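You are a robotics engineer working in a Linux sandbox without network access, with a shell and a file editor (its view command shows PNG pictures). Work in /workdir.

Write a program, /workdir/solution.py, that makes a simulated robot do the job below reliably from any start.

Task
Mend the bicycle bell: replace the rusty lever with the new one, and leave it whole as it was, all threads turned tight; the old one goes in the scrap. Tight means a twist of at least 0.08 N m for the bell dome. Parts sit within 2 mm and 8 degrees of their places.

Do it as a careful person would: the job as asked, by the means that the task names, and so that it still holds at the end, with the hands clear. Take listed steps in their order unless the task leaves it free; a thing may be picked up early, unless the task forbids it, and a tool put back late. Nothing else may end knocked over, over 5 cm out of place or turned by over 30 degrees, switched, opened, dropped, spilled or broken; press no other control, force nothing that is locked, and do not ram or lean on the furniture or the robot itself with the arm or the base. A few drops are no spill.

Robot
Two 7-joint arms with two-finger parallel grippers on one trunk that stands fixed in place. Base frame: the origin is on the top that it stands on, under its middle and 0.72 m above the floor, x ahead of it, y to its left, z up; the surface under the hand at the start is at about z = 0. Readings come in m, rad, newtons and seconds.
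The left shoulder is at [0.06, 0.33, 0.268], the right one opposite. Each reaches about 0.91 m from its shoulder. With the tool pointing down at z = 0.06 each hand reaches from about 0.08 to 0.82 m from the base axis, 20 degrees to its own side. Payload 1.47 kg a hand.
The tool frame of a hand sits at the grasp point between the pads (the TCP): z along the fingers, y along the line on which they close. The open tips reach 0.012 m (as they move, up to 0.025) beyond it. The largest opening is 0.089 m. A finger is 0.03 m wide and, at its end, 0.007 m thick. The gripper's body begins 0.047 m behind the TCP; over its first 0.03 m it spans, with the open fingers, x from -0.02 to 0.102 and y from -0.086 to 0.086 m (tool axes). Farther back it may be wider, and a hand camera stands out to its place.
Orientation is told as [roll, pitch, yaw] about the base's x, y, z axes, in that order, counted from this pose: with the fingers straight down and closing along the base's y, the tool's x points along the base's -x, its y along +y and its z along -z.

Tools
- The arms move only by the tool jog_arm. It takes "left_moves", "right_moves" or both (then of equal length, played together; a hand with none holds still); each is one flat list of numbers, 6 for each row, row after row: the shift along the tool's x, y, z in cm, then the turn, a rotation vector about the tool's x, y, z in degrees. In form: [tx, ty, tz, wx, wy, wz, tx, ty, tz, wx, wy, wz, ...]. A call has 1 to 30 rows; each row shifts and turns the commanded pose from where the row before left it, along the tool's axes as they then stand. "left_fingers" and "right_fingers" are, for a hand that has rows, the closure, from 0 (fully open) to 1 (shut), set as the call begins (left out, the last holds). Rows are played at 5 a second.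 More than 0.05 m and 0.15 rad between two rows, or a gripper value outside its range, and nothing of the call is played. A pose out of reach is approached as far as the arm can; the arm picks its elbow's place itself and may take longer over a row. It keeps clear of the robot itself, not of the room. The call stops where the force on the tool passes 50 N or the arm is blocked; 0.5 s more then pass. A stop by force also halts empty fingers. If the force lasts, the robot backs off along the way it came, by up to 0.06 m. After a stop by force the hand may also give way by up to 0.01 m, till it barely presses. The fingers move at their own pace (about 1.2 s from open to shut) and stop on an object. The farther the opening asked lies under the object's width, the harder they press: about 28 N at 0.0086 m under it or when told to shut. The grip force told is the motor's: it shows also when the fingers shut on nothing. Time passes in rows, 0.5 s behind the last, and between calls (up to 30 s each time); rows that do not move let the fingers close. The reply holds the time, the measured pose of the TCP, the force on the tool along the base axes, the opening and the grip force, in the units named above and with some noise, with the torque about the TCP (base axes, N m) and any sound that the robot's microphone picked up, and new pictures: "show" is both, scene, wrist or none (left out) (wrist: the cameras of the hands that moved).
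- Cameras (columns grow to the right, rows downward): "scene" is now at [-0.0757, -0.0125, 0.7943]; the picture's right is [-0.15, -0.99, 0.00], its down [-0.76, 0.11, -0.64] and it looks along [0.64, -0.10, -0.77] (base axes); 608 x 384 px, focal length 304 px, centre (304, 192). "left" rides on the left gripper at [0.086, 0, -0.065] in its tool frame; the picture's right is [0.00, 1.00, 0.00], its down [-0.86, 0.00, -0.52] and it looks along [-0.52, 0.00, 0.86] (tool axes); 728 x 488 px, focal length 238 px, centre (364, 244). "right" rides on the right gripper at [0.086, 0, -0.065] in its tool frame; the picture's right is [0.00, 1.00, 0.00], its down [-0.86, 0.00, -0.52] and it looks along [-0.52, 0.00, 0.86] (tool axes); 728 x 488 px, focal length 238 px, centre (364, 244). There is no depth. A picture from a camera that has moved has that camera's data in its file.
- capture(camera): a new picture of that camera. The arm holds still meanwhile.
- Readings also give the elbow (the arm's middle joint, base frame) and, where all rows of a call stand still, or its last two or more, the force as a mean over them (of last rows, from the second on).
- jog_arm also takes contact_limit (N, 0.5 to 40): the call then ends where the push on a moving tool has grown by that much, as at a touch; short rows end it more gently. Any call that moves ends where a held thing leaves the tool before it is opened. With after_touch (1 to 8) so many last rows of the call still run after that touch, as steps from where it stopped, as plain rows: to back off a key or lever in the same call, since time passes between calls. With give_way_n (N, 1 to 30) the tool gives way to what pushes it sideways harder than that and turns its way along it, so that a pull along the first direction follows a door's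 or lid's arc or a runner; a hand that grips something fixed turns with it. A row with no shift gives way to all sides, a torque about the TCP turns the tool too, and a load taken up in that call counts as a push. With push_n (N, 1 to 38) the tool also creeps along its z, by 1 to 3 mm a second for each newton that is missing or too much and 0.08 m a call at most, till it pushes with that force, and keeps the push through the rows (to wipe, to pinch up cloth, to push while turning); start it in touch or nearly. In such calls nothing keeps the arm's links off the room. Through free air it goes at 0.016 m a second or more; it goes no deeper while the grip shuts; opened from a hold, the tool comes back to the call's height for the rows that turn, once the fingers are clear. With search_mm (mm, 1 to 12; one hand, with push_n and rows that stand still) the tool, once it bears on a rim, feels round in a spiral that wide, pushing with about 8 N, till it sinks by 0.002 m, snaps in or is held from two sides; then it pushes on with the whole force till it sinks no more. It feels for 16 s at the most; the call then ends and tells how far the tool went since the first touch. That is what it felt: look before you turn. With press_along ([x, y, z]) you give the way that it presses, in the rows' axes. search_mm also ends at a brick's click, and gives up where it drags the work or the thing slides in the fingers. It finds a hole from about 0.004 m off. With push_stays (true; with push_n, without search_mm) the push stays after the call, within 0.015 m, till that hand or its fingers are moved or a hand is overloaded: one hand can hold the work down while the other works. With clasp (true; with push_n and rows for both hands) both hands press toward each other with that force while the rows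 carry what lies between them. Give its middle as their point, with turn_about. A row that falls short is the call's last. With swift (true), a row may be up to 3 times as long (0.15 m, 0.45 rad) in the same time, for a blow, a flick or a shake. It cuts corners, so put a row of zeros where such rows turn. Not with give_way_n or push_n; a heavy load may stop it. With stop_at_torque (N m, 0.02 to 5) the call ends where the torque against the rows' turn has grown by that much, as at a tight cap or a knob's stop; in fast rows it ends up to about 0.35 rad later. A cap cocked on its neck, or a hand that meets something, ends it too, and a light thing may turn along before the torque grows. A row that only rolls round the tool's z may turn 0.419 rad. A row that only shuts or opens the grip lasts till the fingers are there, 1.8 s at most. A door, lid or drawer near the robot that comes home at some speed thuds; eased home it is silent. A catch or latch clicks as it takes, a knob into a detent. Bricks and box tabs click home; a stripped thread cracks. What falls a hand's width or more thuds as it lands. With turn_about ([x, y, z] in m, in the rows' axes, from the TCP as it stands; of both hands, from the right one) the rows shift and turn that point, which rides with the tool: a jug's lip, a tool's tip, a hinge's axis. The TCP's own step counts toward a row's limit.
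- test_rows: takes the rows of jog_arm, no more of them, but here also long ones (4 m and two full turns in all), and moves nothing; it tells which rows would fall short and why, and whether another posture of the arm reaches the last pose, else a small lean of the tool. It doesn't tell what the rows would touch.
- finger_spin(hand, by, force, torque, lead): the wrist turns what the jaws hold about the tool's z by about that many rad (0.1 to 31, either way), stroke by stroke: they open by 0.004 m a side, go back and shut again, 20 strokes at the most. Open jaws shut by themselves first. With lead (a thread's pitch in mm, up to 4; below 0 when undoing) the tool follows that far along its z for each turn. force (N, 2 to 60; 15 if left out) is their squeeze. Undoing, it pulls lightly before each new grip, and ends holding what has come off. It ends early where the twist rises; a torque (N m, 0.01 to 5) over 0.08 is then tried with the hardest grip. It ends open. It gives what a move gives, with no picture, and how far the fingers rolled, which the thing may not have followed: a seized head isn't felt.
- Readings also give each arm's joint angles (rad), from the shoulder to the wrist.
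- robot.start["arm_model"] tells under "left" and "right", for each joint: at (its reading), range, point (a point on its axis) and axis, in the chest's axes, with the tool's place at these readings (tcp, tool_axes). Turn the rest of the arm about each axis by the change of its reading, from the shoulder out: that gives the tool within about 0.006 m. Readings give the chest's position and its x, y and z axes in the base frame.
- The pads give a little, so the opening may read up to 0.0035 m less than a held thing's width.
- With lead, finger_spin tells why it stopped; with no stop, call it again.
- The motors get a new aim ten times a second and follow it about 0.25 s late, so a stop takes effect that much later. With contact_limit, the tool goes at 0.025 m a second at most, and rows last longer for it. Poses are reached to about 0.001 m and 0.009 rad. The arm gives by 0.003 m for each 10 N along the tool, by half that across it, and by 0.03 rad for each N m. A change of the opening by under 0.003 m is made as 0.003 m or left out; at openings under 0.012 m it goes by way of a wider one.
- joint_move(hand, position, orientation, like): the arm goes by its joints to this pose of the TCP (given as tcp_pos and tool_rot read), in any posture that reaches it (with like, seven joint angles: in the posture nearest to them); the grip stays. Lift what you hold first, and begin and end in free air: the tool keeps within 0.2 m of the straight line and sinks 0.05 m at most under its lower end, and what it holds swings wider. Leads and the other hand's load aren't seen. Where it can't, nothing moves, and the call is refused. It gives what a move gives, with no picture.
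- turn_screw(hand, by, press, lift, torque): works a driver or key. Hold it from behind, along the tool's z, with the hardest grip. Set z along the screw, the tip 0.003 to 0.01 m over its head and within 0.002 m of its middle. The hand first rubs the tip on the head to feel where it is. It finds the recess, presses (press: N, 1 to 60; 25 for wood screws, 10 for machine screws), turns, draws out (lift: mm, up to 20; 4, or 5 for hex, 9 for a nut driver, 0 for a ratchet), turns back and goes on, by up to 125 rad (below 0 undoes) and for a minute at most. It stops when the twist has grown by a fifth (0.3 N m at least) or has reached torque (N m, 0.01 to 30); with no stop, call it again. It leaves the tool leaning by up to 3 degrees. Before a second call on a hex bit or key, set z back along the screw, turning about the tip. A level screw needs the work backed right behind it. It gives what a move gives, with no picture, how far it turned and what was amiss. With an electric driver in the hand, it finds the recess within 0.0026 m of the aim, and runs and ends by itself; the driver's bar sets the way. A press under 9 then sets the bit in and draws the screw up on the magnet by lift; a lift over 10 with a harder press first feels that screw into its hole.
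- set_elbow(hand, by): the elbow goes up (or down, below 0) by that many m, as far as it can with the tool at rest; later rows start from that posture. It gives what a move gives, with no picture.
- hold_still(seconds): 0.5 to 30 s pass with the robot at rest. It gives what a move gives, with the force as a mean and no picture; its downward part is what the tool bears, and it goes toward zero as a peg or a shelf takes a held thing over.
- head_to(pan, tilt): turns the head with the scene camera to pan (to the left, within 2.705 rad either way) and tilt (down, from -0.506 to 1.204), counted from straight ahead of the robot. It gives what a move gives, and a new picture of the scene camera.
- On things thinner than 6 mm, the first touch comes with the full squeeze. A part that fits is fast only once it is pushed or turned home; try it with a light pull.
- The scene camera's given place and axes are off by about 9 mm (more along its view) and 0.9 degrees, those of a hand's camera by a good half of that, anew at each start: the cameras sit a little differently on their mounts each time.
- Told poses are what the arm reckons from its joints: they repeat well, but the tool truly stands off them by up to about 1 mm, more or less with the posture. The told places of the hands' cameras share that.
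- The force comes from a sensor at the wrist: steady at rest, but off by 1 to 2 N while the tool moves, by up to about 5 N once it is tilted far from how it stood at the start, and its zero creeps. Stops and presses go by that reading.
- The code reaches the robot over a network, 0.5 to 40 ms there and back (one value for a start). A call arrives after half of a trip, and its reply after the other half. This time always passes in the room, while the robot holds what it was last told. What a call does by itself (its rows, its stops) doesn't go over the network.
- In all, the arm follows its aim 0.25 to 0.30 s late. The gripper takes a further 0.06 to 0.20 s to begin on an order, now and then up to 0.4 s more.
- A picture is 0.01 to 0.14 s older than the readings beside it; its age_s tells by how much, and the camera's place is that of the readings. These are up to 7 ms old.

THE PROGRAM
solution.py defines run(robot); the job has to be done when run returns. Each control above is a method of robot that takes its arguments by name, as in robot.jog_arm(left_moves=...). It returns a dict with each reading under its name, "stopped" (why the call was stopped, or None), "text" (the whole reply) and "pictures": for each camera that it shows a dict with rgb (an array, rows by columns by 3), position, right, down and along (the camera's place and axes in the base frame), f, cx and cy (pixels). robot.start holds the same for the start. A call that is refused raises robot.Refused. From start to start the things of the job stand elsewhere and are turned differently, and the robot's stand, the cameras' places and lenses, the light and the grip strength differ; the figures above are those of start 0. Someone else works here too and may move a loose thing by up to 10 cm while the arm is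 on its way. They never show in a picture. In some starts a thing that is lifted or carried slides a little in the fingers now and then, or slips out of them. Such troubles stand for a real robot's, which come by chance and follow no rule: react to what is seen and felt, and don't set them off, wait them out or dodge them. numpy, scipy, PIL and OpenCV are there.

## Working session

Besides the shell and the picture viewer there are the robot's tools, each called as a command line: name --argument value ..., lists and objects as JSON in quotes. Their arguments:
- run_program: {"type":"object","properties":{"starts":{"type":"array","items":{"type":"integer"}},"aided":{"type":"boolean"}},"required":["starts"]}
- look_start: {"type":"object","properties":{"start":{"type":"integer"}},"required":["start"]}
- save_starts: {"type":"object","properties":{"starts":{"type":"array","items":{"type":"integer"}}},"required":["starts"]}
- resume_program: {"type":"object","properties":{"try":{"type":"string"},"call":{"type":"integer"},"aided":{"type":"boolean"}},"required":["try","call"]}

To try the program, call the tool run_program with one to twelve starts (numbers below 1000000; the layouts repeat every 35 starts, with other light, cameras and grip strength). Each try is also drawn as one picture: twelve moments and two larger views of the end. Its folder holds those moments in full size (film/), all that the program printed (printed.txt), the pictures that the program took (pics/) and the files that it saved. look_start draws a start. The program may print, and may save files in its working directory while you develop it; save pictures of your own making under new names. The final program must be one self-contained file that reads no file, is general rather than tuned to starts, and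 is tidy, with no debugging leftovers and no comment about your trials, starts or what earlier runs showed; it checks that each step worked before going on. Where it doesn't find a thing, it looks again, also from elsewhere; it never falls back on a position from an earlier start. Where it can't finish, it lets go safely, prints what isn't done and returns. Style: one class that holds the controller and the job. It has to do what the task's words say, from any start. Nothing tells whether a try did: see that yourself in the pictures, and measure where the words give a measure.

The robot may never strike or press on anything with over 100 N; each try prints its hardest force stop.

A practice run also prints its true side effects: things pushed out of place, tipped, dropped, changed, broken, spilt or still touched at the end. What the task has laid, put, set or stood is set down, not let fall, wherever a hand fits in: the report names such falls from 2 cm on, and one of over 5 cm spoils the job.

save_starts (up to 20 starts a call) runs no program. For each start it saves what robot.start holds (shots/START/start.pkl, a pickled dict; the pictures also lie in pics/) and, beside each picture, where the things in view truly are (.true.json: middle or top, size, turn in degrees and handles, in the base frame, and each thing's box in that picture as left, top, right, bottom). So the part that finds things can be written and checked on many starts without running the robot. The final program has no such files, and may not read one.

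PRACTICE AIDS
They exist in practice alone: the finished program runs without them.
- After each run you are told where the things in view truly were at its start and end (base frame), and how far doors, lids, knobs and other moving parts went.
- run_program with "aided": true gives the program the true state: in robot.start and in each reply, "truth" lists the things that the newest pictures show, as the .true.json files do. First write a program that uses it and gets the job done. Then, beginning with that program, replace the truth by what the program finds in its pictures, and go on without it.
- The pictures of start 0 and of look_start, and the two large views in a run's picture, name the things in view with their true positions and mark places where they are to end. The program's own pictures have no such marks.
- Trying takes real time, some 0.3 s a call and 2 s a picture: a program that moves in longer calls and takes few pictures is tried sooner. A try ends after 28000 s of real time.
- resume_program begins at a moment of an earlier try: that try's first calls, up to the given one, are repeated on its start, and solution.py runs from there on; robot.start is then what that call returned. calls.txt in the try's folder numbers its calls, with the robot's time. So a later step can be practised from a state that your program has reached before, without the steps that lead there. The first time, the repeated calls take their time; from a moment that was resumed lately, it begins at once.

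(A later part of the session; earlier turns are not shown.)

View /workdir/view/d219.png

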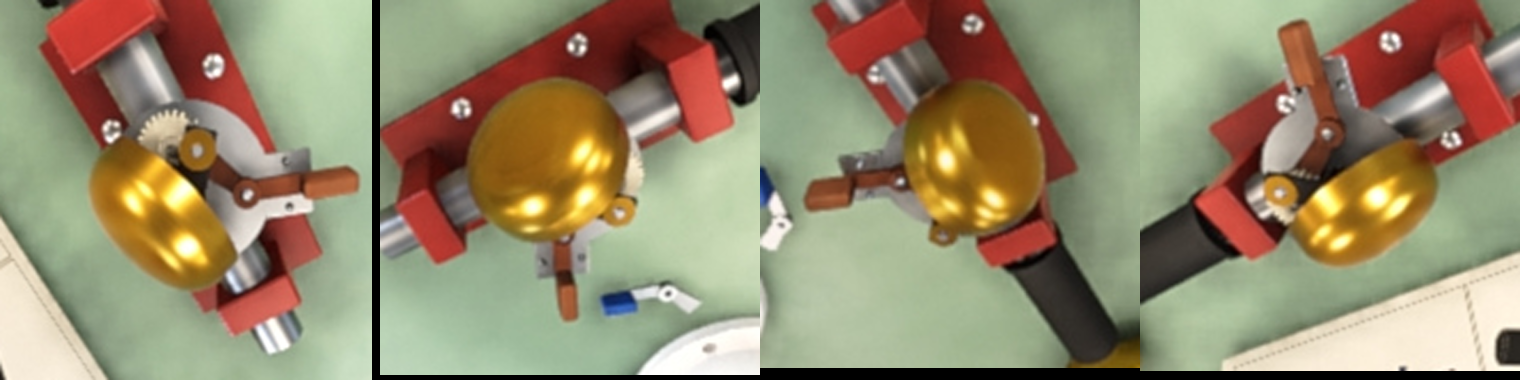

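```bash
cd /workdir; wc -l src/*.py; cat build.sh; cat src/a_geometry.py
```

```text
  226 src/a_geometry.py
  280 src/b_vision.py
  283 src/c_robot.py
  853 src/d_job.py
 1642 total
#!/bin/sh
cd /workdir; cat src/a_geometry.py src/b_vision.py src/c_robot.py src/d_job.py > solution.py
[ "$1" = dev ] && cat dev/debug.py >> solution.py
[ -n "$2" ] && cat "$2" >> solution.py
python3 -m pyflakes solution.py 2>/dev/null; python3 -c "import ast;ast.parse(open('solution.py').read())"; wc -l solution.py
"""Mends a bicycle bell: opens it, swaps the rusty lever for the new one and closes it tight again.

The things are known by their shapes and found by fitting these to the pictures. Poses are 4 x 4
matrices in the base frame; lengths are in m, but shapes and grips are written down in mm.
"""
from collections import namedtuple
from itertools import product
from types import SimpleNamespace

import cv2
import numpy as np
from scipy.spatial import ConvexHull
from scipy.spatial.transform import Rotation

MM = 0.001
DEG = np.pi / 180


# ---------------------------------------------------------------- poses

def pose(position=(0, 0, 0), rotation=None):
    matrix = np.eye(4)
    matrix[:3, 3] = position
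    if rotation is not None:
        matrix[:3, :3] = rotation
    return matrix


def shift(x=0.0, y=0.0, z=0.0):
    return pose((x, y, z))


def turn(x=0.0, y=0.0, z=0.0):
    return pose(rotation=Rotation.from_rotvec([x, y, z]).as_matrix())


def at(x=0.0, y=0.0, z=0.0, yaw=0.0):
    """An upright pose from mm and degrees."""
    return shift(x * MM, y * MM, z * MM) @ turn(z=yaw * DEG)


def nudge(numbers):
    """A pose from a shift and a rotation vector."""
    return shift(*numbers[:3]) @ turn(*numbers[3:6])


def inverse(matrix):
    return np.linalg.inv(matrix)


def apply(matrix, points):
    return np.asarray(points) @ matrix[:3, :3].T + matrix[:3, 3]


def difference(a, b):
    """The shift and the rotation vector, in the axes of pose a, that lead to pose b."""
    step = inverse(a) @ b
    return np.append(step[:3, 3], Rotation.from_matrix(step[:3, :3]).as_rotvec())


def distance(a, b):
    """How far two poses are apart, seen from above."""
    return np.linalg.norm(a[:2, 3] - b[:2, 3])


def yaw_of(matrix):
    return np.arctan2(matrix[1, 0], matrix[0, 0])


def tilt_of(matrix):
    return np.arccos(np.clip(matrix[2, 2], -1, 1))


def lean_of(axis):
    """The shortest turn from straight up to a unit vector, as a rotation vector."""
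    heading = np.arctan2(axis[1], axis[0])
    return np.arccos(np.clip(axis[2], -1, 1)) * np.array([-np.sin(heading), np.cos(heading), 0])


def wrap(angle, period=2 * np.pi):
    return (angle + period / 2) % period - period / 2


def line(start, end, step, angle=0.14):
    """Poses along the straight way between two poses, without the first."""
    way = difference(start, end)
    count = int(np.ceil(max(np.linalg.norm(way[:3]) / step, np.linalg.norm(way[3:]) / angle, 1e-6)))
    return [start @ nudge(way * k / count) for k in range(1, count + 1)]


DOWN = turn(y=np.pi)


# ---------------------------------------------------------------- shapes

Solid = namedtuple("Solid", "colour corners planes")


def solid(colour, corners, place=np.eye(4)):
    """A convex piece of one colour."""
    corners = apply(place, np.array(corners, float) * MM)
    return Solid(colour, corners, np.unique(ConvexHull(corners).equations.round(7), axis=0))


def box(xs, ys, zs):
    return list(product(xs, ys, zs))


# Applied to the eight corners of a box, this gives points all over it.
FILL = np.array([np.prod(box((1 - a, a), (1 - b, b), (1 - c, c)), axis=1)
                 for a, b, c in product(np.linspace(0, 1, 6), repeat=3)])


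def block(xs, ys, zs, bevel):
    """Corners of a box with bevelled edges."""
    inner = [(low + bevel, high - bevel) for low, high in (xs, ys, zs)]
    return box(xs, inner[1], inner[2]) + box(inner[0], ys, inner[2]) + box(inner[0], inner[1], zs)


def lathe(profile, x=0.0, y=0.0):
    """Corners of a body of revolution about an upright axis, from (radius, height) pairs."""
    angles = np.linspace(0, 2 * np.pi, 36 if profile[0][0] > 8 else 20, endpoint=False)
    return [(x + r * np.cos(a), y + r * np.sin(a), z) for r, z in profile for a in angles]


def disc(radius, bottom, top, x=0.0, y=0.0):
    return lathe([(radius, bottom), (radius, top)], x, y)


def rod(radius, start, end, height):
    """Corners of a level cylinder along x."""
    return [(z, y, x + height) for x, y, z in disc(radius, start, end)]


def corners_of(solids):
    return np.concatenate([piece.corners for piece in solids])


def middle_of(solids, place):
    """Upright axes in the middle of a body."""
    corners = apply(place, corners_of(solids))
    return pose((corners.min(0) + corners.max(0)) / 2)


def bottom_of(solids, place):
    return apply(place, corners_of(solids))[:, 2].min()


def stances(solids, up, level, step=15):
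    """The poses, turned by so many degrees each, in which a body rests on a level with one of its directions up."""
    rest = turn(*-lean_of(np.divide(up, np.linalg.norm(up))))
    return [shift(z=level - bottom_of(solids, rest)) @ at(yaw=yaw) @ rest for yaw in range(0, 360, step)]


def entry(piece, origin, rays):
    """How far along each ray a solid begins; infinite where the ray misses it."""
    height = piece.planes[:, :3] @ origin + piece.planes[:, 3]
    slope = rays @ piece.planes[:, :3].T
    reach = -height / np.where(np.abs(slope) < 1e-12, 1e-12, slope)
    near = np.where(slope < 0, reach, 0).max(1)
    far = np.where(slope >= 0, reach, np.inf).min(1)
    return np.where(near < far, near, np.inf)


def gap(points, solids, place, far=0.1):
    """A lower bound of the distance between some points and a body, told up to far."""
    local, least = apply(inverse(place), points), far
    for piece in solids:
        near = ((local > piece.corners.min(0) - far) & (local < piece.corners.max(0) + far)).all(1)
        least = (local[near] @ piece.planes[:, :3].T + piece.planes[:, 3]).max(1).min(initial=least)
    return least


def lever(pad, top, sides):
    """A lever about its pivot, with the thumb pad along x. Its top may look unlike its sides."""
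    pieces = [solid(pad, block((18.2, 36), (-3.45, 3.45), (0, 14), 1.25))]
    for colour, arm, hub in ((sides, (0, 2.45), (0, 6.05)), (top, (2.45, 2.5), (6.05, 6.1))):
        pieces += [solid(colour, disc(4.95, *hub)), solid(colour, box((0, 20), (-3.5, 3.5), arm)),
                   solid(colour, box((0,), (-3, 3), arm) + box((22.3,), (-4.7, 4.7), arm), at(yaw=135))]
    return pieces + [solid("steel", disc(2.1, 6.1, 6.15))]


def pin(height, place):
    return solid("chrome", lathe([(2, 0), (2, height - 1), (1.1, height)]), place)


# The places of the parts in the stand.
POST, PIVOT, AXLE = at(z=66), at(-9.06, -17.13, 66, -110), at(15.28, -3.18, 66, 164)
CAP = at(z=71.3, yaw=-110)

DOME = lathe([(29, 0), (29, 10), (27.5, 13.9), (22, 20.5), (12, 24.8), (2, 25.3)])
RACK = [solid("red", box((-68, 68), (-34, 34), (0, 5.8))),
        solid("red", box((-63.5, -48.7), (-16.6, 16.6), (3, 53.8))),
        solid("red", box((48.7, 63.5), (-16.6, 16.6), (3, 53.8))),
        solid("steel", rod(11.1, -81, 64, 38.7)),
        solid("black", rod(15, 64, 150, 38.7))]
BASE = [solid("steel", disc(28.25, -0.5, 0), POST),
        solid("steel", box((0, 22.9), (-10.4, 10.4), (-0.5, 0)), PIVOT),
        pin(25.1, POST), pin(8, PIVOT), pin(10.4, AXLE)]
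TRAY_WALLS = [box((55,), (-43, 43), (0, 24)) + box((52,), (-48, 48), (0, 24)),
              box((-48, 48), (50,), (0, 24)) + box((-53, 53), (47,), (0, 24))]

# The first solid of each thing has the colour by which it is looked for.
SHAPES = {
    "stand": RACK + BASE,
    "bell": [solid("gold", DOME, CAP), *RACK, *BASE],
    "dome": [solid("gold", DOME)],
    "striker": [solid("black", box((-21.9, 21.9), (-4.95, 4.95), (13.6, 16.4))),
                solid("gold", disc(5.6, 16.7, 18.35, 16.1)),
                solid("gold", disc(5.6, 16.7, 18.35, -16.1)),
                solid("black", disc(5.6, 13.6, 17.3)),
                solid("hole", disc(2.1, 17.3, 17.35)),
                solid("black", disc(4.9, 0, 13.6))],
    "gear": [solid("cream", disc(10.6, 6, 8.5)),
             solid("cream", disc(4.45, 0, 12.1)),
             solid("hole", disc(2.1, 12.1, 12.15)),
             solid("hole", disc(2.1, -0.05, 0))],
    "rusty lever": lever("rust", "rust", "rust"),
    "new lever": lever("blue", "chrome", "steel"),
    "tray": [solid("gold", box((-55, 55), (-43, 43), (0, 4)) + box((-48, 48), (-50, 50), (0, 4))),
             *(solid("gold", wall, at(yaw=yaw)) for wall, yaw in product(TRAY_WALLS, (0, 180)))],
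    "leaflet": [solid("cream", FILL @ (box((-210, 210), (-97, 97), (4,)) + box((-210, 210), (55, 65), (265,))))],
}

# Room that is kept round the thin post, which could pass between the points that stand for the hand.
GUARD = [solid("steel", disc(10, 66, 91))]
```

```bash
cd /workdir; cat src/c_robot.py
```

```text
# ---------------------------------------------------------------- the table top

CELL = 0.01
CELLS = np.stack(np.meshgrid(np.arange(-0.2, 1.1, CELL), np.arange(-1, 1, CELL), indexing="ij"), -1)


def leaflet_likeness(views, place):
    """How well a pose explains the pictures: the face is pale with red drawings, and hides the table."""
    x, z = np.meshgrid(np.arange(-0.2, 0.21, 0.01), np.arange(0.01, 0.26, 0.01))
    face = apply(place, np.stack([x, -0.097 + 0.57 * z, z], -1))
    pale, red, table = (np.any([shows(view, colour, face) for view in views], 0).mean()
                        for colour in ("cream", "red", "table"))
    return pale * min(red / 0.01, 1) * (1 - table) ** 4


def find_leaflet(views, bare, stand):
    """The pose of the leaflet that faces the stand, by its footprint in the bare table; None if it is not seen."""
    grid = np.stack(np.meshgrid(*[np.arange(-28, 29) * CELL] * 2, indexing="ij"), -1)
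    best, found = 0.08, None
    for yaw in np.arange(0, 360, 3) * DEG:
        x, y = np.moveaxis(grid @ turn(z=yaw)[:2, :2], -1, 0)
        front, depth = np.abs(x) < 0.21, np.abs(y + 0.047) < 0.05
        zones = (front & depth, front & (np.abs(y + 0.112) < 0.015), depth & (np.abs(np.abs(x) - 0.225) < 0.015))
        under, before, beside = (cv2.filter2D(bare.astype(np.float32), -1, zone / zone.sum()) for zone in zones)
        x, y = np.moveaxis((stand[:2, 3] - CELLS) @ turn(z=yaw)[:2, :2], -1, 0)
        scores = (1 - under) ** 2 * before * (0.5 + beside) / 1.5 * (np.abs(x) < -1.5 * y) * (np.hypot(x, y) < 0.6)
        for row, column in np.argwhere((scores == cv2.dilate(scores, np.ones((15, 15)))) & (scores > 0.25)):
            place = shift(*CELLS[row, column], stand[2, 3]) @ turn(z=yaw)
            score = scores[row, column] * leaflet_likeness(views, place)
            if score > best:
                best, found = score, place
    if found is None:
        return None
    fits = [fit(views, SHAPES["leaflet"], found @ at(x), (20, 5, 0, 0, 0, 2), reaches=(20, 10, 5, 3))
            for x in (0, -25, 25)]
    return max(fits, key=lambda result: result[1])[0]


def table_top(bare, points):
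    """The largest patch of bare table, and the lines that bound it together with some other points."""
    labels = cv2.connectedComponents(cv2.morphologyEx(bare.astype(np.uint8), cv2.MORPH_OPEN, np.ones((3, 3))))[1]
    patch = labels == np.bincount(labels[labels > 0]).argmax()
    return patch, ConvexHull(np.vstack([CELLS[patch], points])).equations


def is_littered(view, spot, bodies):
    """Whether a picture shows something on the table round a spot, other than the bodies."""
    grid = np.array([(x, y, 0) for x, y in product(range(-44, 45, 2), repeat=2) if np.hypot(x, y) < 45])
    points = apply(spot, grid * MM)
    pixels = project(view, points)
    hidden = cv2.dilate(paint(view, [*bodies, *view.covers], (0, 0), view.size), np.ones((9, 9)))
    seen = inside(view, pixels)
    column, row = pixels[seen].round().astype(int).T
    return np.sum((hidden[row, column] == 0) & ~shows(view, "table", points[seen])) > 30


# ---------------------------------------------------------------- the robot's shape

HANDS = ("left", "right")
WIDEST = 0.089
FINGER = 15 * MM
UPPER_ARM, FOREARM, WRIST_BACK, WRIST_SIDE = 0.298, 0.351, 0.247, 0.076
PALM = box((-33, 33), (-55, 55), (-58, -45))


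def tip_reach(opening):
    """How far the fingertips stand out beyond the TCP."""
    return np.interp(opening, [0, 0.008, 0.02, 0.04, 0.058, 0.07, WIDEST],
                     [24.6, 25.5, 25.7, 24.6, 21.9, 19.1, 12.6]) * MM


def finger_corners(opening, slack=0.0):
    """The eight corners, in mm and tool axes, of each finger and of its linkage."""
    half, tip, side = opening / 2 / MM - slack, tip_reach(opening) / MM + slack, FINGER / MM + slack
    finger = ((half, half + 7 + 2 * slack, tip), (half, half + 14 + 2 * slack, tip - 45))
    linkage = ((half, half + 22, tip - 45), (0, 55 + 0.7 * half, -70))
    return [[(x, sign * y, z) for x in (-side, side) for inner, outer, z in levels for y in (inner, outer)]
            for levels in (finger, linkage) for sign in (-1, 1)]


def hand_points(opening):
    """Points that fill the fingers, the gripper's body and its camera, in tool axes."""
    body = box((-58, 40), (-70, 70), (-85, -170))
    camera = [(x, y, z) for front, z in ((82, -47), (120, -95)) for x in (-20, front) for y in (-45, 45)]
    return np.concatenate([FILL @ corners for corners in [*finger_corners(opening), body, camera]]) * MM


def arm_points(shoulder, tool):
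    """Points along an arm with its elbow up, from the shoulder to the gripper; None beyond its reach."""
    back = tool[:3, 3] - WRIST_BACK * tool[:3, 2]
    away = (back - shoulder) * [1, 1, 0]
    away -= (away @ tool[:3, 2]) * tool[:3, 2]
    wrist = back - WRIST_SIDE * away / np.linalg.norm(away)
    length = np.linalg.norm(wrist - shoulder)
    if not 0.14 < length < 0.635:
        return None
    along = (wrist - shoulder) / length
    upward = np.array([0, 0, 1]) - along[2] * along
    share = (UPPER_ARM ** 2 + length ** 2 - FOREARM ** 2) / (2 * length)
    elbow = shoulder + share * along + np.sqrt(UPPER_ARM ** 2 - share ** 2) * upward / np.linalg.norm(upward)
    joints = [shoulder, elbow, wrist, back, (back + tool[:3, 3]) / 2]
    return np.concatenate([np.linspace(a, b, 8) for a, b in zip(joints, joints[1:])])


def wrist_stretched(shoulder, tool):
    """Whether the hand leans out so far that it comes in line with the forearm, where the wrist flips over."""
    away = tool[:2, 3] - shoulder[:2]
    radius = np.linalg.norm(away)
    return tool[:2, 2] @ away / radius > np.sin(np.interp(radius, [0.55, 0.8], [33, 47]) * DEG)


def to_polar(shoulder, tool):
    """A tool pose as radius, azimuth and height about a shoulder, twist, roll and pitch.

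    The twist runs from 0 to a full turn, as the last joint does, which cannot pass 0.
    """
    x, y = tool[:2, 3] - shoulder[:2]
    azimuth = np.arctan2(y, x)
    local = turn(z=-azimuth) @ tool @ DOWN
    lean = lean_of(local[:3, 2])
    twist = yaw_of(turn(*-lean) @ local) % (2 * np.pi)
    return np.array([np.hypot(x, y), azimuth, tool[2, 3], twist, *apply(turn(z=-twist), lean)[:2]])


def from_polar(shoulder, radius, azimuth, height, twist, *lean):
    return shift(*shoulder[:2], height) @ turn(z=azimuth) @ shift(radius) @ turn(z=twist) @ turn(*lean) @ DOWN


def sweep(start, end, height, bow):
    """Polar poses in small steps at a height from over one to over another, bowed up and toward an easy reach."""
    change = end - start
    shifts = (np.hypot(change[0], change[1] * max(start[0], end[0])) + 4 * bow) / 0.03
    turns = (abs(change[1] + change[3]) + np.hypot(*change[4:])) / 0.12
    places = np.linspace(start, end, int(max(shifts, turns)) + 2)
    arch = np.sin(np.linspace(0, np.pi, len(places)))
    places[:, 0] += arch * np.clip(0.45 - places[:, 0], -bow, bow)
    places[:, 2] = height + 0.7 * bow * arch
    return places


def outward(lean, twist):
    """The roll and the pitch with which the fingers point away from the shoulder."""
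    return apply(turn(z=-twist), (0, -lean, 0))[:2]


# ---------------------------------------------------------------- the parts of the bell

# seat: its pose in the stand; tips: where the fingertips take it; width: the opening that holds it;
# pin: how high over its seat it meets its pin; period: the turn after which it looks the same, 0 if round;
# pinches: pairs of points by which it can be held.
Part = namedtuple("Part", "seat tips width pin period pinches")

# tool: the tool's pose in the part; width: the opening expected on the part; least: the least that counts as a hold;
# opening, shut: the openings that are asked for to come at the part and to hold it.
Grip = namedtuple("Grip", "tool width least opening shut")

LEVER = Part(PIVOT, at(30, 0, 4.3), 7 * MM, 8 * MM, 360 * DEG,
             [((28, -3.5, 7), (28, 3.5, 7)), ((28, 0, 0), (28, 0, 14)), ((36, 0, 7), (-19.1, 12.4, 1.2))])
PARTS = {"dome": Part(CAP, at(z=2.8), 57 * MM, 6 * MM, 0, [((0, -28.5, 5), (0, 28.5, 5))]),
         "striker": Part(POST, at(-6, 0, 11.3, 180), 10.8 * MM, 24.9 * MM, 180 * DEG,
                         [((0, -5.4, 12), (0, 5.4, 12)), ((-21.9, 0, 14.5), (21.9, 0, 14.5))]),
         "gear": Part(AXLE, at(-4, 0, 4), 19.6 * MM, 10.4 * MM, 0, [((0, -9.8, 7.2), (0, 9.8, 7.2))]),
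         "rusty lever": LEVER,
         "new lever": LEVER}

# The directions in a thing that may point up when it lies at rest.
UP, UNDER = (0, 0, 1), (0, 0, -1)
LEVER_RESTS = [UP, (0, 1, 0), (-0.31, -0.95, 0), (0.29, 0, -0.96), (0, -0.56, -0.83)]
RESTS = {"dome": [UP, UNDER],
         "striker": [UP, UNDER, (0, 1, 0.11), (-0.63, 0, 0.78)],
         "gear": [UP, UNDER, (0.68, 0, 0.73), (1, 0, 0)],
         "rusty lever": LEVER_RESTS,
         "new lever": LEVER_RESTS,
         "tray": [UP]}

DOME_TOP = 96.6 * MM            # over the table
TRAY_FLOOR = 4 * MM
PLAY = 11 * MM                  # by which the fingers open wider than a part
ROOM = {"leaflet": 25 * MM}     # the distance that is kept from a thing, where it is more than usual
ARM_ROOM = 0.07                 # the distance that the middle line of an arm keeps from all things
BACK = shift(z=-0.045)          # from where the tool comes at a loose part
LIFT = 0.035                    # how high a part is carried over where it is to go
HOVER = 0.06                    # how high the tool waits over the bell and the tray
HIGH = 0.33                     # the height that clears everything on the table
STROKE = 45 * DEG               # how far the hand turns to either side as it works the thread
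RESERVE = 5 * DEG               # of the thread, left unused before its hard stop
TIGHT = 0.115                   # N m, safely over the 0.08 that is asked
CAUGHT = 0.2                    # N m, at the end of a stroke that should have run freely
ATTEMPTS = 10                   # for each step of the job


def grip_of(tool, width, firm=True):
    least = width - 3 * MM if firm else 3 * MM
    return Grip(tool, width, least, width + PLAY, max(least - 7 * MM, 0))


def fitting_grips(name):
    """The grips, in a part's axes, with which it goes in and out of the bell; the best first."""
    part, grips = PARTS[name], []
    for yaw, pitch in product((0, np.pi), (0,) if name == "dome" else (0, -6 * DEG, 6 * DEG)):
        tips = part.tips @ turn(z=yaw) @ shift(z=FINGER * abs(np.sin(pitch))) @ DOWN @ turn(y=pitch)
        grips.append(grip_of(tips @ shift(z=-tip_reach(part.width)), part.width))
    return grips


def spins(name):
    """The turns about its axis that leave a part as it is; the smallest first."""
    step = round(PARTS[name].period / DEG) or 30
    return [at(yaw=yaw) for yaw in sorted(range(0, 360, step), key=lambda yaw: abs(wrap(yaw, 360)))]


def turned_like(name, place, other):
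    """Of the poses in which a part looks the same, the one that is turned most like another pose."""
    angle, period = difference(place, other)[5], PARTS[name].period
    return place @ turn(z=angle - (wrap(angle, period) if period else 0))


def gear_is_reversed(views, place):
    """Whether the gear's ends are mixed up in a pose: the brightness ripples round its pinion, not round its hub."""
    angles, votes = np.linspace(0, 2 * np.pi, 72, endpoint=False), 0
    for view in views:
        sight = apply(inverse(place), view.camera[:3, 3])
        ring = np.stack([3.9 * np.cos(angles), 3.9 * np.sin(angles), np.full(72, 12.1 * (sight[2] > 0))], 1)
        pixels = project(view, apply(place, ring * MM))[None].astype(np.float32)
        ripple = np.abs(np.fft.rfft(cv2.remap(view.rgb, pixels, None, cv2.INTER_CUBIC)[0].mean(1)))[9:11].max() / 36
        if abs(sight[2]) > 0.5 * np.linalg.norm(sight):
            votes += np.tanh(np.log(ripple / 5 + 1e-6)) * np.sign(sight[2])
    return votes > 0


def setting_pitch(name, held, width):
    """The pitch at which the hand sets a part down best, upright and from no height, and how bad that is."""
    pitches = np.arange(-42, 73) * DEG
    ups = np.array([np.sin(pitches), 0 * pitches, -np.cos(pitches)])
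    tilts = np.arccos(np.clip(held[:3, 2] @ ups, -1, 1))
    falls = (apply(held, corners_of(SHAPES[name])) @ ups).min(0) - (hand_points(width) @ ups).min(0)
    costs = (tilts + 0.1 * np.abs(pitches)) / DEG + (np.maximum(falls, 0) / (6 * MM)) ** 2
    return pitches[costs.argmin()], costs.min()


def pinch_grips(name, place, ends):
    """Cost, tool pose and width of each grip on two points of a part that keeps off the rest of it and the ground."""
    x, y, z = ends[1] - ends[0]
    width, corners = np.hypot(x, y), apply(place, corners_of(SHAPES[name]))
    if abs(z) > 0.4 * width:
        return
    tip, hand = tip_reach(width), hand_points(width)
    for side, pitch, aside in product((1, -1), (0, 15, -15, 30, -30, -42, 45, 58, 68), (0, 4, -4, 8, -8, 11, -11)):
        tool = pose(ends.mean(0)) @ turn(z=np.arctan2(-side * x, side * y)) @ DOWN @ turn(y=pitch * DEG)
        tool = tool @ shift(aside * MM, 0, -tip)
        across, _, along = apply(inverse(tool), ends).T
        room = (apply(tool, hand)[:, 2].min() - corners[:, 2].min() - 0.8 * MM) / np.cos(pitch * DEG)
        hold = min(5 * MM, tip + room - along.max())
        tool = tool @ shift(z=along.max() + hold - tip)
        x_off, y_off, depth = apply(inverse(tool), corners).T
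        in_the_way = (np.abs(x_off) < FINGER + MM) & (np.abs(y_off) > width / 2 + 2 * MM) & (depth < tip + MM)
        if hold > 1.8 * MM and np.abs(across).max() < 12 * MM and not in_the_way.any():
            cost = setting_pitch(name, inverse(tool) @ place, width)[1] - 2 * hold / MM
            yield cost + 0.1 * abs(pitch) + 0.2 * abs(aside), inverse(place) @ tool, width


def span_of(corners, direction):
    """Where two faces that close along a level direction meet a body, as points straight across from each other."""
    along = corners @ direction
    middle = np.mean([corners[np.abs(along - end) < 0.5 * MM].mean(0) for end in (along.min(), along.max())], 0)
    return middle + np.outer((-0.5, 0.5), direction) * np.ptp(along)


def loose_grips(name, place):
    """The grips, in a part's axes, that take it however it lies.

    Those come first that can set it down most upright, and those last that just close on its outermost points.
    """
    lean, corners = lean_of(place[2, :3]), apply(place, corners_of(SHAPES[name]))
    facing = place @ turn(z=np.arctan2(-lean[0], lean[1]) * (PARTS[name].period == 0))
    firm = [apply(facing @ spin, np.array(ends) * MM)
            for spin in spins(name) if spin[0, 0] > -0.1 for ends in PARTS[name].pinches]
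    rough = [span_of(corners, at(yaw=yaw)[:3, 0]) for yaw in range(0, 180, 20)]
    for pinches in (firm, rough):
        rated = sorted((grip for ends in pinches for grip in pinch_grips(name, place, ends)), key=lambda grip: grip[0])
        yield from (grip_of(tool, width, pinches is firm) for _, tool, width in rated)
```

```bash
cd /workdir; sed -n 1,430p src/d_job.py
```

```text
# ---------------------------------------------------------------- the robot at work

class BellMender:
    """The controller and the job. A step that does not work raises RuntimeError."""

    def __init__(self, robot):
        self.robot = robot
        self.state = robot.start
        self.hand = self.main_hand = "right"
        chest = pose(self.state["chest position"], np.array(self.state["chest axes"]).T)
        self.model = self.state["arm_model"]
        self.shoulders = {hand: apply(chest, self.model[hand]["point"][1]) for hand in HANDS}
        self.mounts = {}                            # the pose of each hand's camera in its tool
        self.places = {}                            # the poses of the things that lie about or sit in the bell
        self.lost = {}                              # the last poses of the things that have to be looked for
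        self.seats = {}                             # where the parts belong
        self.seated = set()                         # the parts that are on their pins
        self.load = self.held = self.grip = None    # the part in the hand, its pose in the tool, and the grip
        self.misses = []                            # tool poses at which a grip failed
        self.bare = np.zeros(CELLS.shape[:2], bool)
        self.table_edges = np.zeros((1, 3))
        self.level = 0.0

    # ------------------------------------------------------------ readings

    def tool(self):
        rotation = Rotation.from_euler("xyz", self.state[f"{self.hand}_tool_rot"]).as_matrix()
        return pose(self.state[f"{self.hand}_tcp_pos"], rotation) @ DOWN

    def width(self):
        return self.state[f"{self.hand}_grip_width"]

    def torque(self):
        return self.state[f"{self.hand}_ft_torque"][2]

    def polar(self, tool):
        return to_polar(self.shoulders[self.hand], tool)

    def look(self):
        """A new picture of the working hand's camera."""
        picture, tool = self.robot.capture(camera=self.hand)["pictures"][self.hand], self.tool()
        fingers = [solid("black", corners) for corners in [*finger_corners(self.width(), slack=1.0), PALM]]
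        mount = self.mounts.setdefault(self.hand, inverse(tool) @ camera_of(picture))
        return view_of(picture, tool, mount, [(fingers, tool)])

    def bodies(self, without=None):
        return [(SHAPES[name], place) for name, place in self.places.items() if name != without]

    def carried(self):
        return SHAPES[self.load], self.tool() @ self.held

    def holds(self, grip):
        return grip.least < self.width() < grip.width + 3 * MM

    def note(self, reply):
        """Takes over the readings after a move, and notices if the load is gone."""
        self.state = reply
        if self.load and ("left the tool" in (reply["stopped"] or "") or self.width() < self.grip.shut + 2 * MM):
            name, self.load = self.load, None
            self.lost[name] = self.tool() @ self.held
            raise RuntimeError(f"the {name} slipped out of the fingers")

    # ------------------------------------------------------------ moving

    def rows(self, poses):
        """The steps that lead from where the tool is through the poses."""
        return [difference(a, b) for a, b in zip([self.tool(), *poses], poses)]

    def moves(self, rows):
        return {f"{self.hand}_moves": (np.array(rows) * np.repeat([100, 1 / DEG], 3)).ravel().tolist()}

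    def jog(self, rows, opening=None, **options):
        """Plays rows of steps. Tells whether the robot stopped on the way."""
        if opening is not None:
            options[f"{self.hand}_fingers"] = float(np.clip(1 - opening / WIDEST, 0, 1))
        for first in range(0, len(rows), 30):
            self.note(self.robot.jog_arm(**self.moves(rows[first:first + 30]), **options))
            if self.state["stopped"]:
                return True
        return False

    def stay(self, rows=1, **options):
        return self.jog(np.zeros((rows, 6)), **options)

    def slide(self, target, step=0.02, **options):
        return self.jog(self.rows(line(self.tool(), target, step)), **options)

    def rise(self, height, step=0.02, **options):
        return self.slide(shift(z=height) @ self.tool(), step, **options)

    def spin(self, angle, step=22.5 * DEG, **options):
        """Sets the fingers, then turns the upright tool about its axis, anticlockwise seen from above."""
        count = int(np.ceil(abs(angle) / step - 0.05))
        return self.jog([np.zeros(6)] + [np.eye(6)[5] * -angle / max(count, 1)] * count, **options)

    def touch_down(self, target, early, late):
        """Goes straight down to a pose, the last of the way by feel. Tells how far over it the tool met something."""
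        if not self.slide(shift(z=early) @ target, 5 * MM, contact_limit=4):
            self.slide(shift(z=-late) @ target, 1 * MM, contact_limit=2)
        return self.tool()[2, 3] - target[2, 3]

    def follow(self, path, opening):
        """Travels along a path. The elbow swings out as the hand turns, so it is raised again on the way."""
        for leg in np.array_split(path, len(path) // 16 + 1):
            if self.jog(self.rows(leg), opening) or np.linalg.norm(self.tool()[:3, 3] - leg[-1][:3, 3]) > 0.01:
                raise RuntimeError("the hand did not get to where it was sent")
            arm = arm_points(self.shoulders[self.hand], self.tool())
            if arm is not None and arm[7, 2] - self.state[f"{self.hand}_elbow"][2] > 0.015:
                self.note(self.robot.set_elbow(hand=self.hand, by=0.3))

    def over_table(self, points):
        return (points[..., :2] @ self.table_edges[:, :2].T + self.table_edges[:, 2] <= 0).all()

    def clear(self, poses, opening, near=False, without=None):
        """Whether the arm reaches all the poses while it, the hand and its load keep off the table and the things.

        With near, they may come close. A leaning hand has to stay over the table: what is beside that is not known.
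        """
        shoulder, hand = self.shoulders[self.hand], hand_points(opening)
        arms = [arm_points(shoulder, tool) for tool in poses]
        if any(arm is None for arm in arms) or any(wrist_stretched(shoulder, tool) for tool in poses):
            return False
        if self.load:
            hand = np.concatenate([hand, apply(self.held, corners_of(SHAPES[self.load]))])
        points, arms = np.concatenate([apply(tool, hand) for tool in poses]), np.concatenate(arms)
        if points[:, 2].min() < self.level or arms[:, 2].min() < self.level + 0.05:
            return False
        if any(tilt_of(tool @ DOWN) > 20 * DEG for tool in poses):
            if not all(self.over_table(body[body[:, 2] < 0.2]) for body in (points, arms)):
                return False
        for name, place in self.places.items():
            solids = SHAPES[name] + (GUARD if name == "stand" and not near else [])
            room = 2 * MM if near else ROOM.get(name, 4 * MM)
            if name != without and (gap(points, solids, place, room) < room or gap(arms, solids, place) < ARM_ROOM):
                return False
        return True

    def route(self, target, opening, onward):
        """A free way to a pose (to some height, round the shoulder, and on to it) that the arm can go on from."""
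        start, end = self.polar(self.tool()), self.polar(target)
        low, high = sorted((start[2], end[2]))
        heights = [high, *np.arange(high + 0.03, HIGH + 0.05, 0.04), *np.arange(low, high, 0.05)[::-1]]
        for bow, height in product((0.0, 0.1), heights):
            across = [from_polar(self.shoulders[self.hand], *place) for place in sweep(start, end, height, bow)]
            away, onto = line(self.tool(), across[0], 0.03), across[1:] + line(across[-1], target, 0.03)
            if self.clear(onto if height >= start[2] else away + onto, opening):
                path = away + onto
                probe = path[::len(path) // 24 + 1] + [target, *onward]
                verdict = self.robot.test_rows(**self.moves(self.rows(probe)))["text"]
                return path if "every row is in reach" in verdict else None
        return None

    def go(self, target, opening=None, goal=None, without=None):
        """Travels to a pose, if there is a way there and from there straight on to the goal. Tells whether it went.

        The thing named by without does not count as in the way to the goal.
        """
        width = self.width() if opening is None else opening
        onward = [] if goal is None else line(target, shift(z=2.5 * MM) @ goal, 0.01)
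        if not (15 * DEG < self.polar(target)[3] < 345 * DEG and self.clear([target], width)
                and (not onward or self.clear(onward, width, True, without))):
            return False
        path = self.route(target, width, onward[-1:])
        if path:
            self.follow(path, opening)
        return bool(path)

    def swing(self, radius, azimuth, twist, height=HIGH + 0.03):
        """Goes by the joints, high over everything, to a posture with the elbow up."""
        self.rise(max(HIGH + 0.03 - self.tool()[2, 3], 0), 0.03)
        target = from_polar(self.shoulders[self.hand], radius, azimuth, height, twist)
        sign = np.sign(self.model[self.hand]["axis"][0][2])
        self.note(self.robot.joint_move(
            hand=self.hand, position=target[:3, 3].tolist(), orientation=[0.0, 0.0, float(wrap(azimuth + twist))],
            like=[float(sign * azimuth), -0.4, 0.0, 1.9, 0.0, 1.5, float(sign * (np.pi - twist))]))

    def stand_aside(self, hand):
        self.hand = hand
        self.swing(0.26, np.sign(self.shoulders[hand][1]) * 65 * DEG, np.pi, 0.45)

    def use(self, hand):
        """Takes the other arm out of the way and brings this one over the bell."""
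        self.stand_aside(HANDS[hand == "left"])
        self.hand = hand
        radius, azimuth = self.polar(self.places["stand"])[:2]
        self.swing(np.clip(radius, 0.25, 0.52), azimuth, 45 * DEG)

    # ------------------------------------------------------------ finding the bell

    def lookouts(self, place, height, twist):
        """Tool poses from which to look at a place: over it, or else from higher up and nearer to the bell."""
        toward = (self.places["stand"] - place)[:3, 3] / max(distance(self.places["stand"], place), 0.15)
        for back, up in [(0, 0), (0, 0.06), (0.06, 0.06), (0.12, 0.08)] if height < HIGH else [(0, 0)]:
            radius, azimuth = self.polar(pose(back * toward) @ place)[:2]
            radius = np.clip(radius, 0.22, 0.78 if height < 0.12 else 0.67 if height < HIGH else 0.52)
            aside = 0.06 / radius * np.sign(np.pi - twist) * (height >= HIGH)
            lean = outward(np.interp(radius, [0.67, 0.78], [0, 27]) * DEG, twist)
            yield from_polar(self.shoulders[self.hand], radius, azimuth + aside, self.level + height + up, twist, *lean)

    def look_round(self, place, height):
        """Pictures from over a place, with the hand turned all ways; from high up, also from both sides of it."""
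        twists = np.array([45, 135, 225, 315])[::1 if self.polar(self.tool())[3] < np.pi else -1] * DEG
        return [self.look() for twist in twists
                if any(self.go(target, WIDEST) for target in self.lookouts(place, height, twist))]

    def look_with_head(self):
        """Pictures of the whole table, with both arms out of the way."""
        for hand in HANDS:
            self.stand_aside(hand)
        return [view_of(self.robot.head_to(pan=pan, tilt=0.95)["pictures"]["scene"]) for pan in (0.0, -0.8, 0.8)]

    def spot_bell(self, views):
        """The score and the pose of what looks most like the bell on its stand."""
        poses = stances(SHAPES["bell"], UP, self.level, 10)
        found = [pair for view in views for pair in sightings(view, SHAPES["bell"], poses, [], np.zeros(2), 1.0)]
        return max(found, key=lambda pair: pair[0], default=(0.0, None))

    def find_bell(self):
        """Finds the bell and brings the nearer hand over it. Returns that hand's pictures of all around."""
        score, place = self.spot_bell(view_of(picture) for picture in self.robot.start["pictures"].values())
        for _ in range(3):
            if score < 0.3:
                score, place = self.spot_bell(self.look_with_head())
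            if place is None:
                continue
            self.places["stand"] = place
            self.main_hand = min(HANDS, key=lambda hand: distance(pose(self.shoulders[hand]), place))
            self.use(self.main_hand)
            views = self.look_round(place, HIGH)
            score, place = self.spot_bell(views)
            if score < 0.45:
                score = 0.0
            elif distance(place, self.places["stand"]) < 0.06:
                self.places["stand"] = place
                return views
        raise RuntimeError("the bell was not found")

    def calibrate(self, views, spread, guesses=None):
        """Fits the stand's pose and the mount of the hand's camera to pictures of the bell from several sides."""
        shape = SHAPES["bell" if "dome" in self.seated else "stand"]
        others = [(SHAPES[name], self.places[name]) for name in self.seated - {"dome"}]
        if guesses:
            guesses = [fit([view], shape, guess, (10, 10, 5, 1, 1, 6), others, (10, 6, 3, 2))[0]
                       for view, guess in zip(views, guesses)]
        place, share, mount = fit(views, shape, self.places["stand"], spread, others, (10, 6, 3, 2, 2),
                                  mount=self.mounts.get(self.hand), guesses=guesses)
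        if share < 0.6:
            raise RuntimeError("the stand does not look as it should")
        self.mounts[self.hand] = mount
        return place

    def set_stand(self, place):
        self.places["stand"], self.level = place, place[2, 3]
        self.seats = {name: place @ part.seat for name, part in PARTS.items()}
        self.places.update({name: self.seats[name] for name in self.seated})

    def feel_dome(self):
        """How much higher than expected the dome's top is, by a touch of the shut fingers."""
        top = self.seats["dome"] @ shift(z=DOME_TOP - CAP[2, 3] + tip_reach(0))
        for spin in spins("dome"):
            target = top @ spin @ DOWN
            if self.go(shift(z=0.02) @ target, 0.0):
                self.stay(2)
                height = self.touch_down(target, 6 * MM, 6 * MM)
                touched = self.state["stopped"]
                self.rise(0.02)
                if touched and abs(height) < 6 * MM:
                    return height
                break
        raise RuntimeError("the dome was not felt where it was seen")

    def survey(self, *names):
        """Measures the bell, and finds the free table, the leaflet and the named things."""
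        self.places, self.lost, self.seated, self.level = {}, {}, set(PARTS) - {"new lever"}, 0.0
        views = self.find_bell()
        self.set_stand(self.places["stand"])
        guesses = [self.spot_bell([view]) for view in views]
        guesses = [place if score > 0.4 else self.places["stand"] for score, place in guesses]
        self.set_stand(self.calibrate(views, (10, 10, 1, 0, 0, 6), guesses))
        cells = np.dstack([CELLS, np.full(CELLS.shape[:2], self.level)])
        bare = np.any([shows(view, "table", cells) for view in views], 0)
        self.bare, self.table_edges = table_top(bare, [shoulder[:2] for shoulder in self.shoulders.values()])
        leaflet = find_leaflet(views, bare, self.places["stand"])
        if leaflet is not None:
            self.places["leaflet"] = leaflet
        views += self.look_round(self.places["stand"], 0.145)
        self.set_stand(self.calibrate(views, (3, 3, 1, 0, 0, 2)))
        self.set_stand(shift(z=self.feel_dome()) @ self.places["stand"])
        self.set_stand(self.calibrate(views, (3, 3, 0, 0, 0, 2)))
        for name in names:
            self.locate(name, views)

    # ------------------------------------------------------------ finding loose things

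    def clues(self, name, views, rests, step):
        """What looks like a thing lying on the table: (score, pose, picture), the likeliest first."""
        solids, others, near = SHAPES[name], self.bodies(name), self.places["stand"][:2, 3]
        found = [(score, place, view) for view, up in product(views, rests)
                 for score, place in sightings(view, solids, stances(solids, up, self.level, step), others, near, 0.7)
                 if self.over_table(place[:3, 3])]
        return sorted(found, key=lambda clue: -clue[0])

    def locate(self, name, views):
        """Notes where the pictures show a thing standing upright; if they do not, it counts as lost."""
        fits = [fit([view], SHAPES[name], place, (6, 6, 0, 0, 0, 10), self.bodies(name))
                for score, place, view in self.clues(name, views, [UP], 10)[:3] if score > 0.3]
        place, share, _ = max(fits, key=lambda result: result[1], default=(None, 0.0, None))
        if share > 0.5:
            self.places[name] = place
        else:
            self.lost[name] = self.places["stand"]

    def lose(self, name):
        """Notes that a thing has to be looked for."""
        if name in self.places:
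            self.lost[name] = self.places.pop(name)
        self.seated.discard(name)

    def confirm(self, name):
        """Checks by a picture that a thing is where it is thought to be, and measures it there. If not, it is lost."""
        last = self.places[name]
        flat_disc = name in PARTS and not PARTS[name].period and abs(last[2, 2]) > 0.97
        spread = (*((0.4, 0.4, 1.5) if name in self.seated else (6, 6, 0)), 0, 0, 0 if flat_disc else 10)
        view, others = self.look(), self.bodies(name) + ([self.carried()] if self.load else [])
        place, share, _ = max((fit([view], SHAPES[name], last, spread, others, reaches, pose(last[:3, 3]))
                               for reaches in ((5, 3, 2, 2), (12, 8, 5, 3, 2))), key=lambda result: result[1])
        moved = np.linalg.norm(place[:3, 3] - last[:3, 3])
        flipped = name == "gear" and self.stands(name) and gear_is_reversed([view], place)
        if flipped or not (share > 0.3 and moved < 2 * MM or share > 0.6 and name not in self.seated):
            self.lose(name)
            return False
        self.places[name] = pose(last[:3, 3], place[:3, :3]) if name in self.seated else place
        return True

    def inspect(self, name, near):
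        """Looks closely at a place from all sides. If a lost thing lies there, notes how, and tells so."""
        ledges = [("tray", 0.08, TRAY_FLOOR), ("stand", 0.09, 5.8 * MM), ("stand", 0.05, POST[2, 3])]
        heights = [0.0] + [height for thing, radius, height in ledges
                           if thing in self.places and distance(self.places[thing], near) < radius]
        views, seat = self.look_round(near, heights[-1] + 0.08), self.seats.get(name)
        vacant = name in PARTS and all(PARTS[other] is not PARTS[name] for other in self.seated)
        guesses = [seat] if vacant and distance(seat, near) < 0.06 else []
        score, place = recognise(views, SHAPES[name], RESTS[name], self.level + np.array(heights), self.bodies(),
                                 near[:2, 3], guesses)
        if place is None:
            return False
        on_pin = bool(guesses) and distance(place, seat) < 2.5 * MM and tilt_of(place) < 8 * DEG
        on_pin = on_pin and -2 * MM < place[2, 3] - seat[2, 3] < PARTS[name].pin
        if score < (0.4 if on_pin or name == "tray" else 0.6 if len(views) > 1 else 0.8):
            return False
        if on_pin:
            raised = place[2, 3] - seat[2, 3]
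            place = shift(z=raised * (raised > 2 * MM)) @ seat @ turn(z=difference(seat, place)[5])
            self.seated.add(name)
        elif name == "gear" and gear_is_reversed(views, place):
            place = place @ at(z=12.1) @ DOWN
        last = self.lost.pop(name)
        self.places[name] = turned_like(name, place, seat if on_pin else last) if name in PARTS else place
        return True

    def suspects(self, name):
        """Places at which a lost thing may lie, as seen from over its last place and then from all round the bell."""
        stand, last = self.places["stand"], self.lost[name]
        if last[2, 3] < self.level + 0.04:
            yield last
        elif distance(last, stand) < 0.03:
            yield stand
        stations = [(stand, HIGH)] + [(stand @ at(yaw=yaw) @ shift(0.2), HIGH) for yaw in (270, 180, 90, 0)]
        for place, height in [(last, 0.19), *stations]:
            for score, guess, _ in self.clues(name, self.look_round(place, height), RESTS[name], 30)[:12]:
                if score > 0.3:
                    yield middle_of(SHAPES[name], guess)
            yield from (last, stand)

    def search(self, name):
        """Inspects the places at which a lost thing may lie. Tells whether it is found."""
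        tried = []
        for place in self.suspects(name):
            if all(distance(place, other) > 0.03 for other in tried):
                if self.inspect(name, place):
                    return True
                tried.append(place)
        return False

    def call_other_hand(self):
        """Brings the other hand over the bell in place of the main one, and measures how its camera sits."""
        self.use(HANDS[self.main_hand == "left"])
        self.calibrate(self.look_round(self.places["stand"], HIGH), (0.5, 0.5, 0.5, 0, 0, 0))

    def find_lost(self):
        for name in list(self.lost):
            if not self.search(name):
                self.call_other_hand()
                if not self.search(name):
                    raise RuntimeError(f"the {name} was not found")
                self.use(self.main_hand)

    def stands(self, name):
        """Whether a part is known to stand upright on the table."""
        place = self.places.get(name)
        return place is not None and tilt_of(place) < 8 * DEG and place[2, 3] < self.level + 3 * MM

    def in_tray(self, name):
        middle = inverse(self.places["tray"]) @ middle_of(SHAPES[name], self.places[name])
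        return np.abs(middle[:2, 3]).max() < 50 * MM and middle[2, 3] < 24 * MM

    # ------------------------------------------------------------ what the hand holds

    def has_slid(self, view):
        """Whether a picture shows the load turned or shifted between the fingers. If so, notes how it sits now."""
        solids, last = self.carried()
        pinch = self.tool() @ shift(z=tip_reach(self.grip.width) - 4 * MM)
        place, share = last, 0.0
        for pitch, drop in ((0, 0), (0, 4), (-7, 2), (7, 2), (-15, 3), (15, 3), (-24, 5), (24, 5)):
            guess = pinch @ shift(z=drop * MM) @ turn(y=pitch * DEG) @ inverse(pinch) @ last
            other, better, _ = fit([view], solids, guess, (1, 1, 2, 1, 8, 1), self.bodies(), axes=pinch)
            if better > share + 0.1:
                place, share = other, better
        change = difference(pinch, place @ inverse(last) @ pinch)
        limit = (9 if self.load == "gear" else 3.5) * DEG
        if share < 0.45 or (abs(change[4]) < limit and abs(change[2]) < 2 * MM):
            return False
        self.held = inverse(self.tool()) @ place
        return True

    def measure_load(self, view):
        """Finds exactly how the load sits in the fingers. The hand can make up for a small part's slight lean."""
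        if self.has_slid(view) and (self.load == "dome" or tilt_of(DOWN @ self.held) > 10 * DEG):
```

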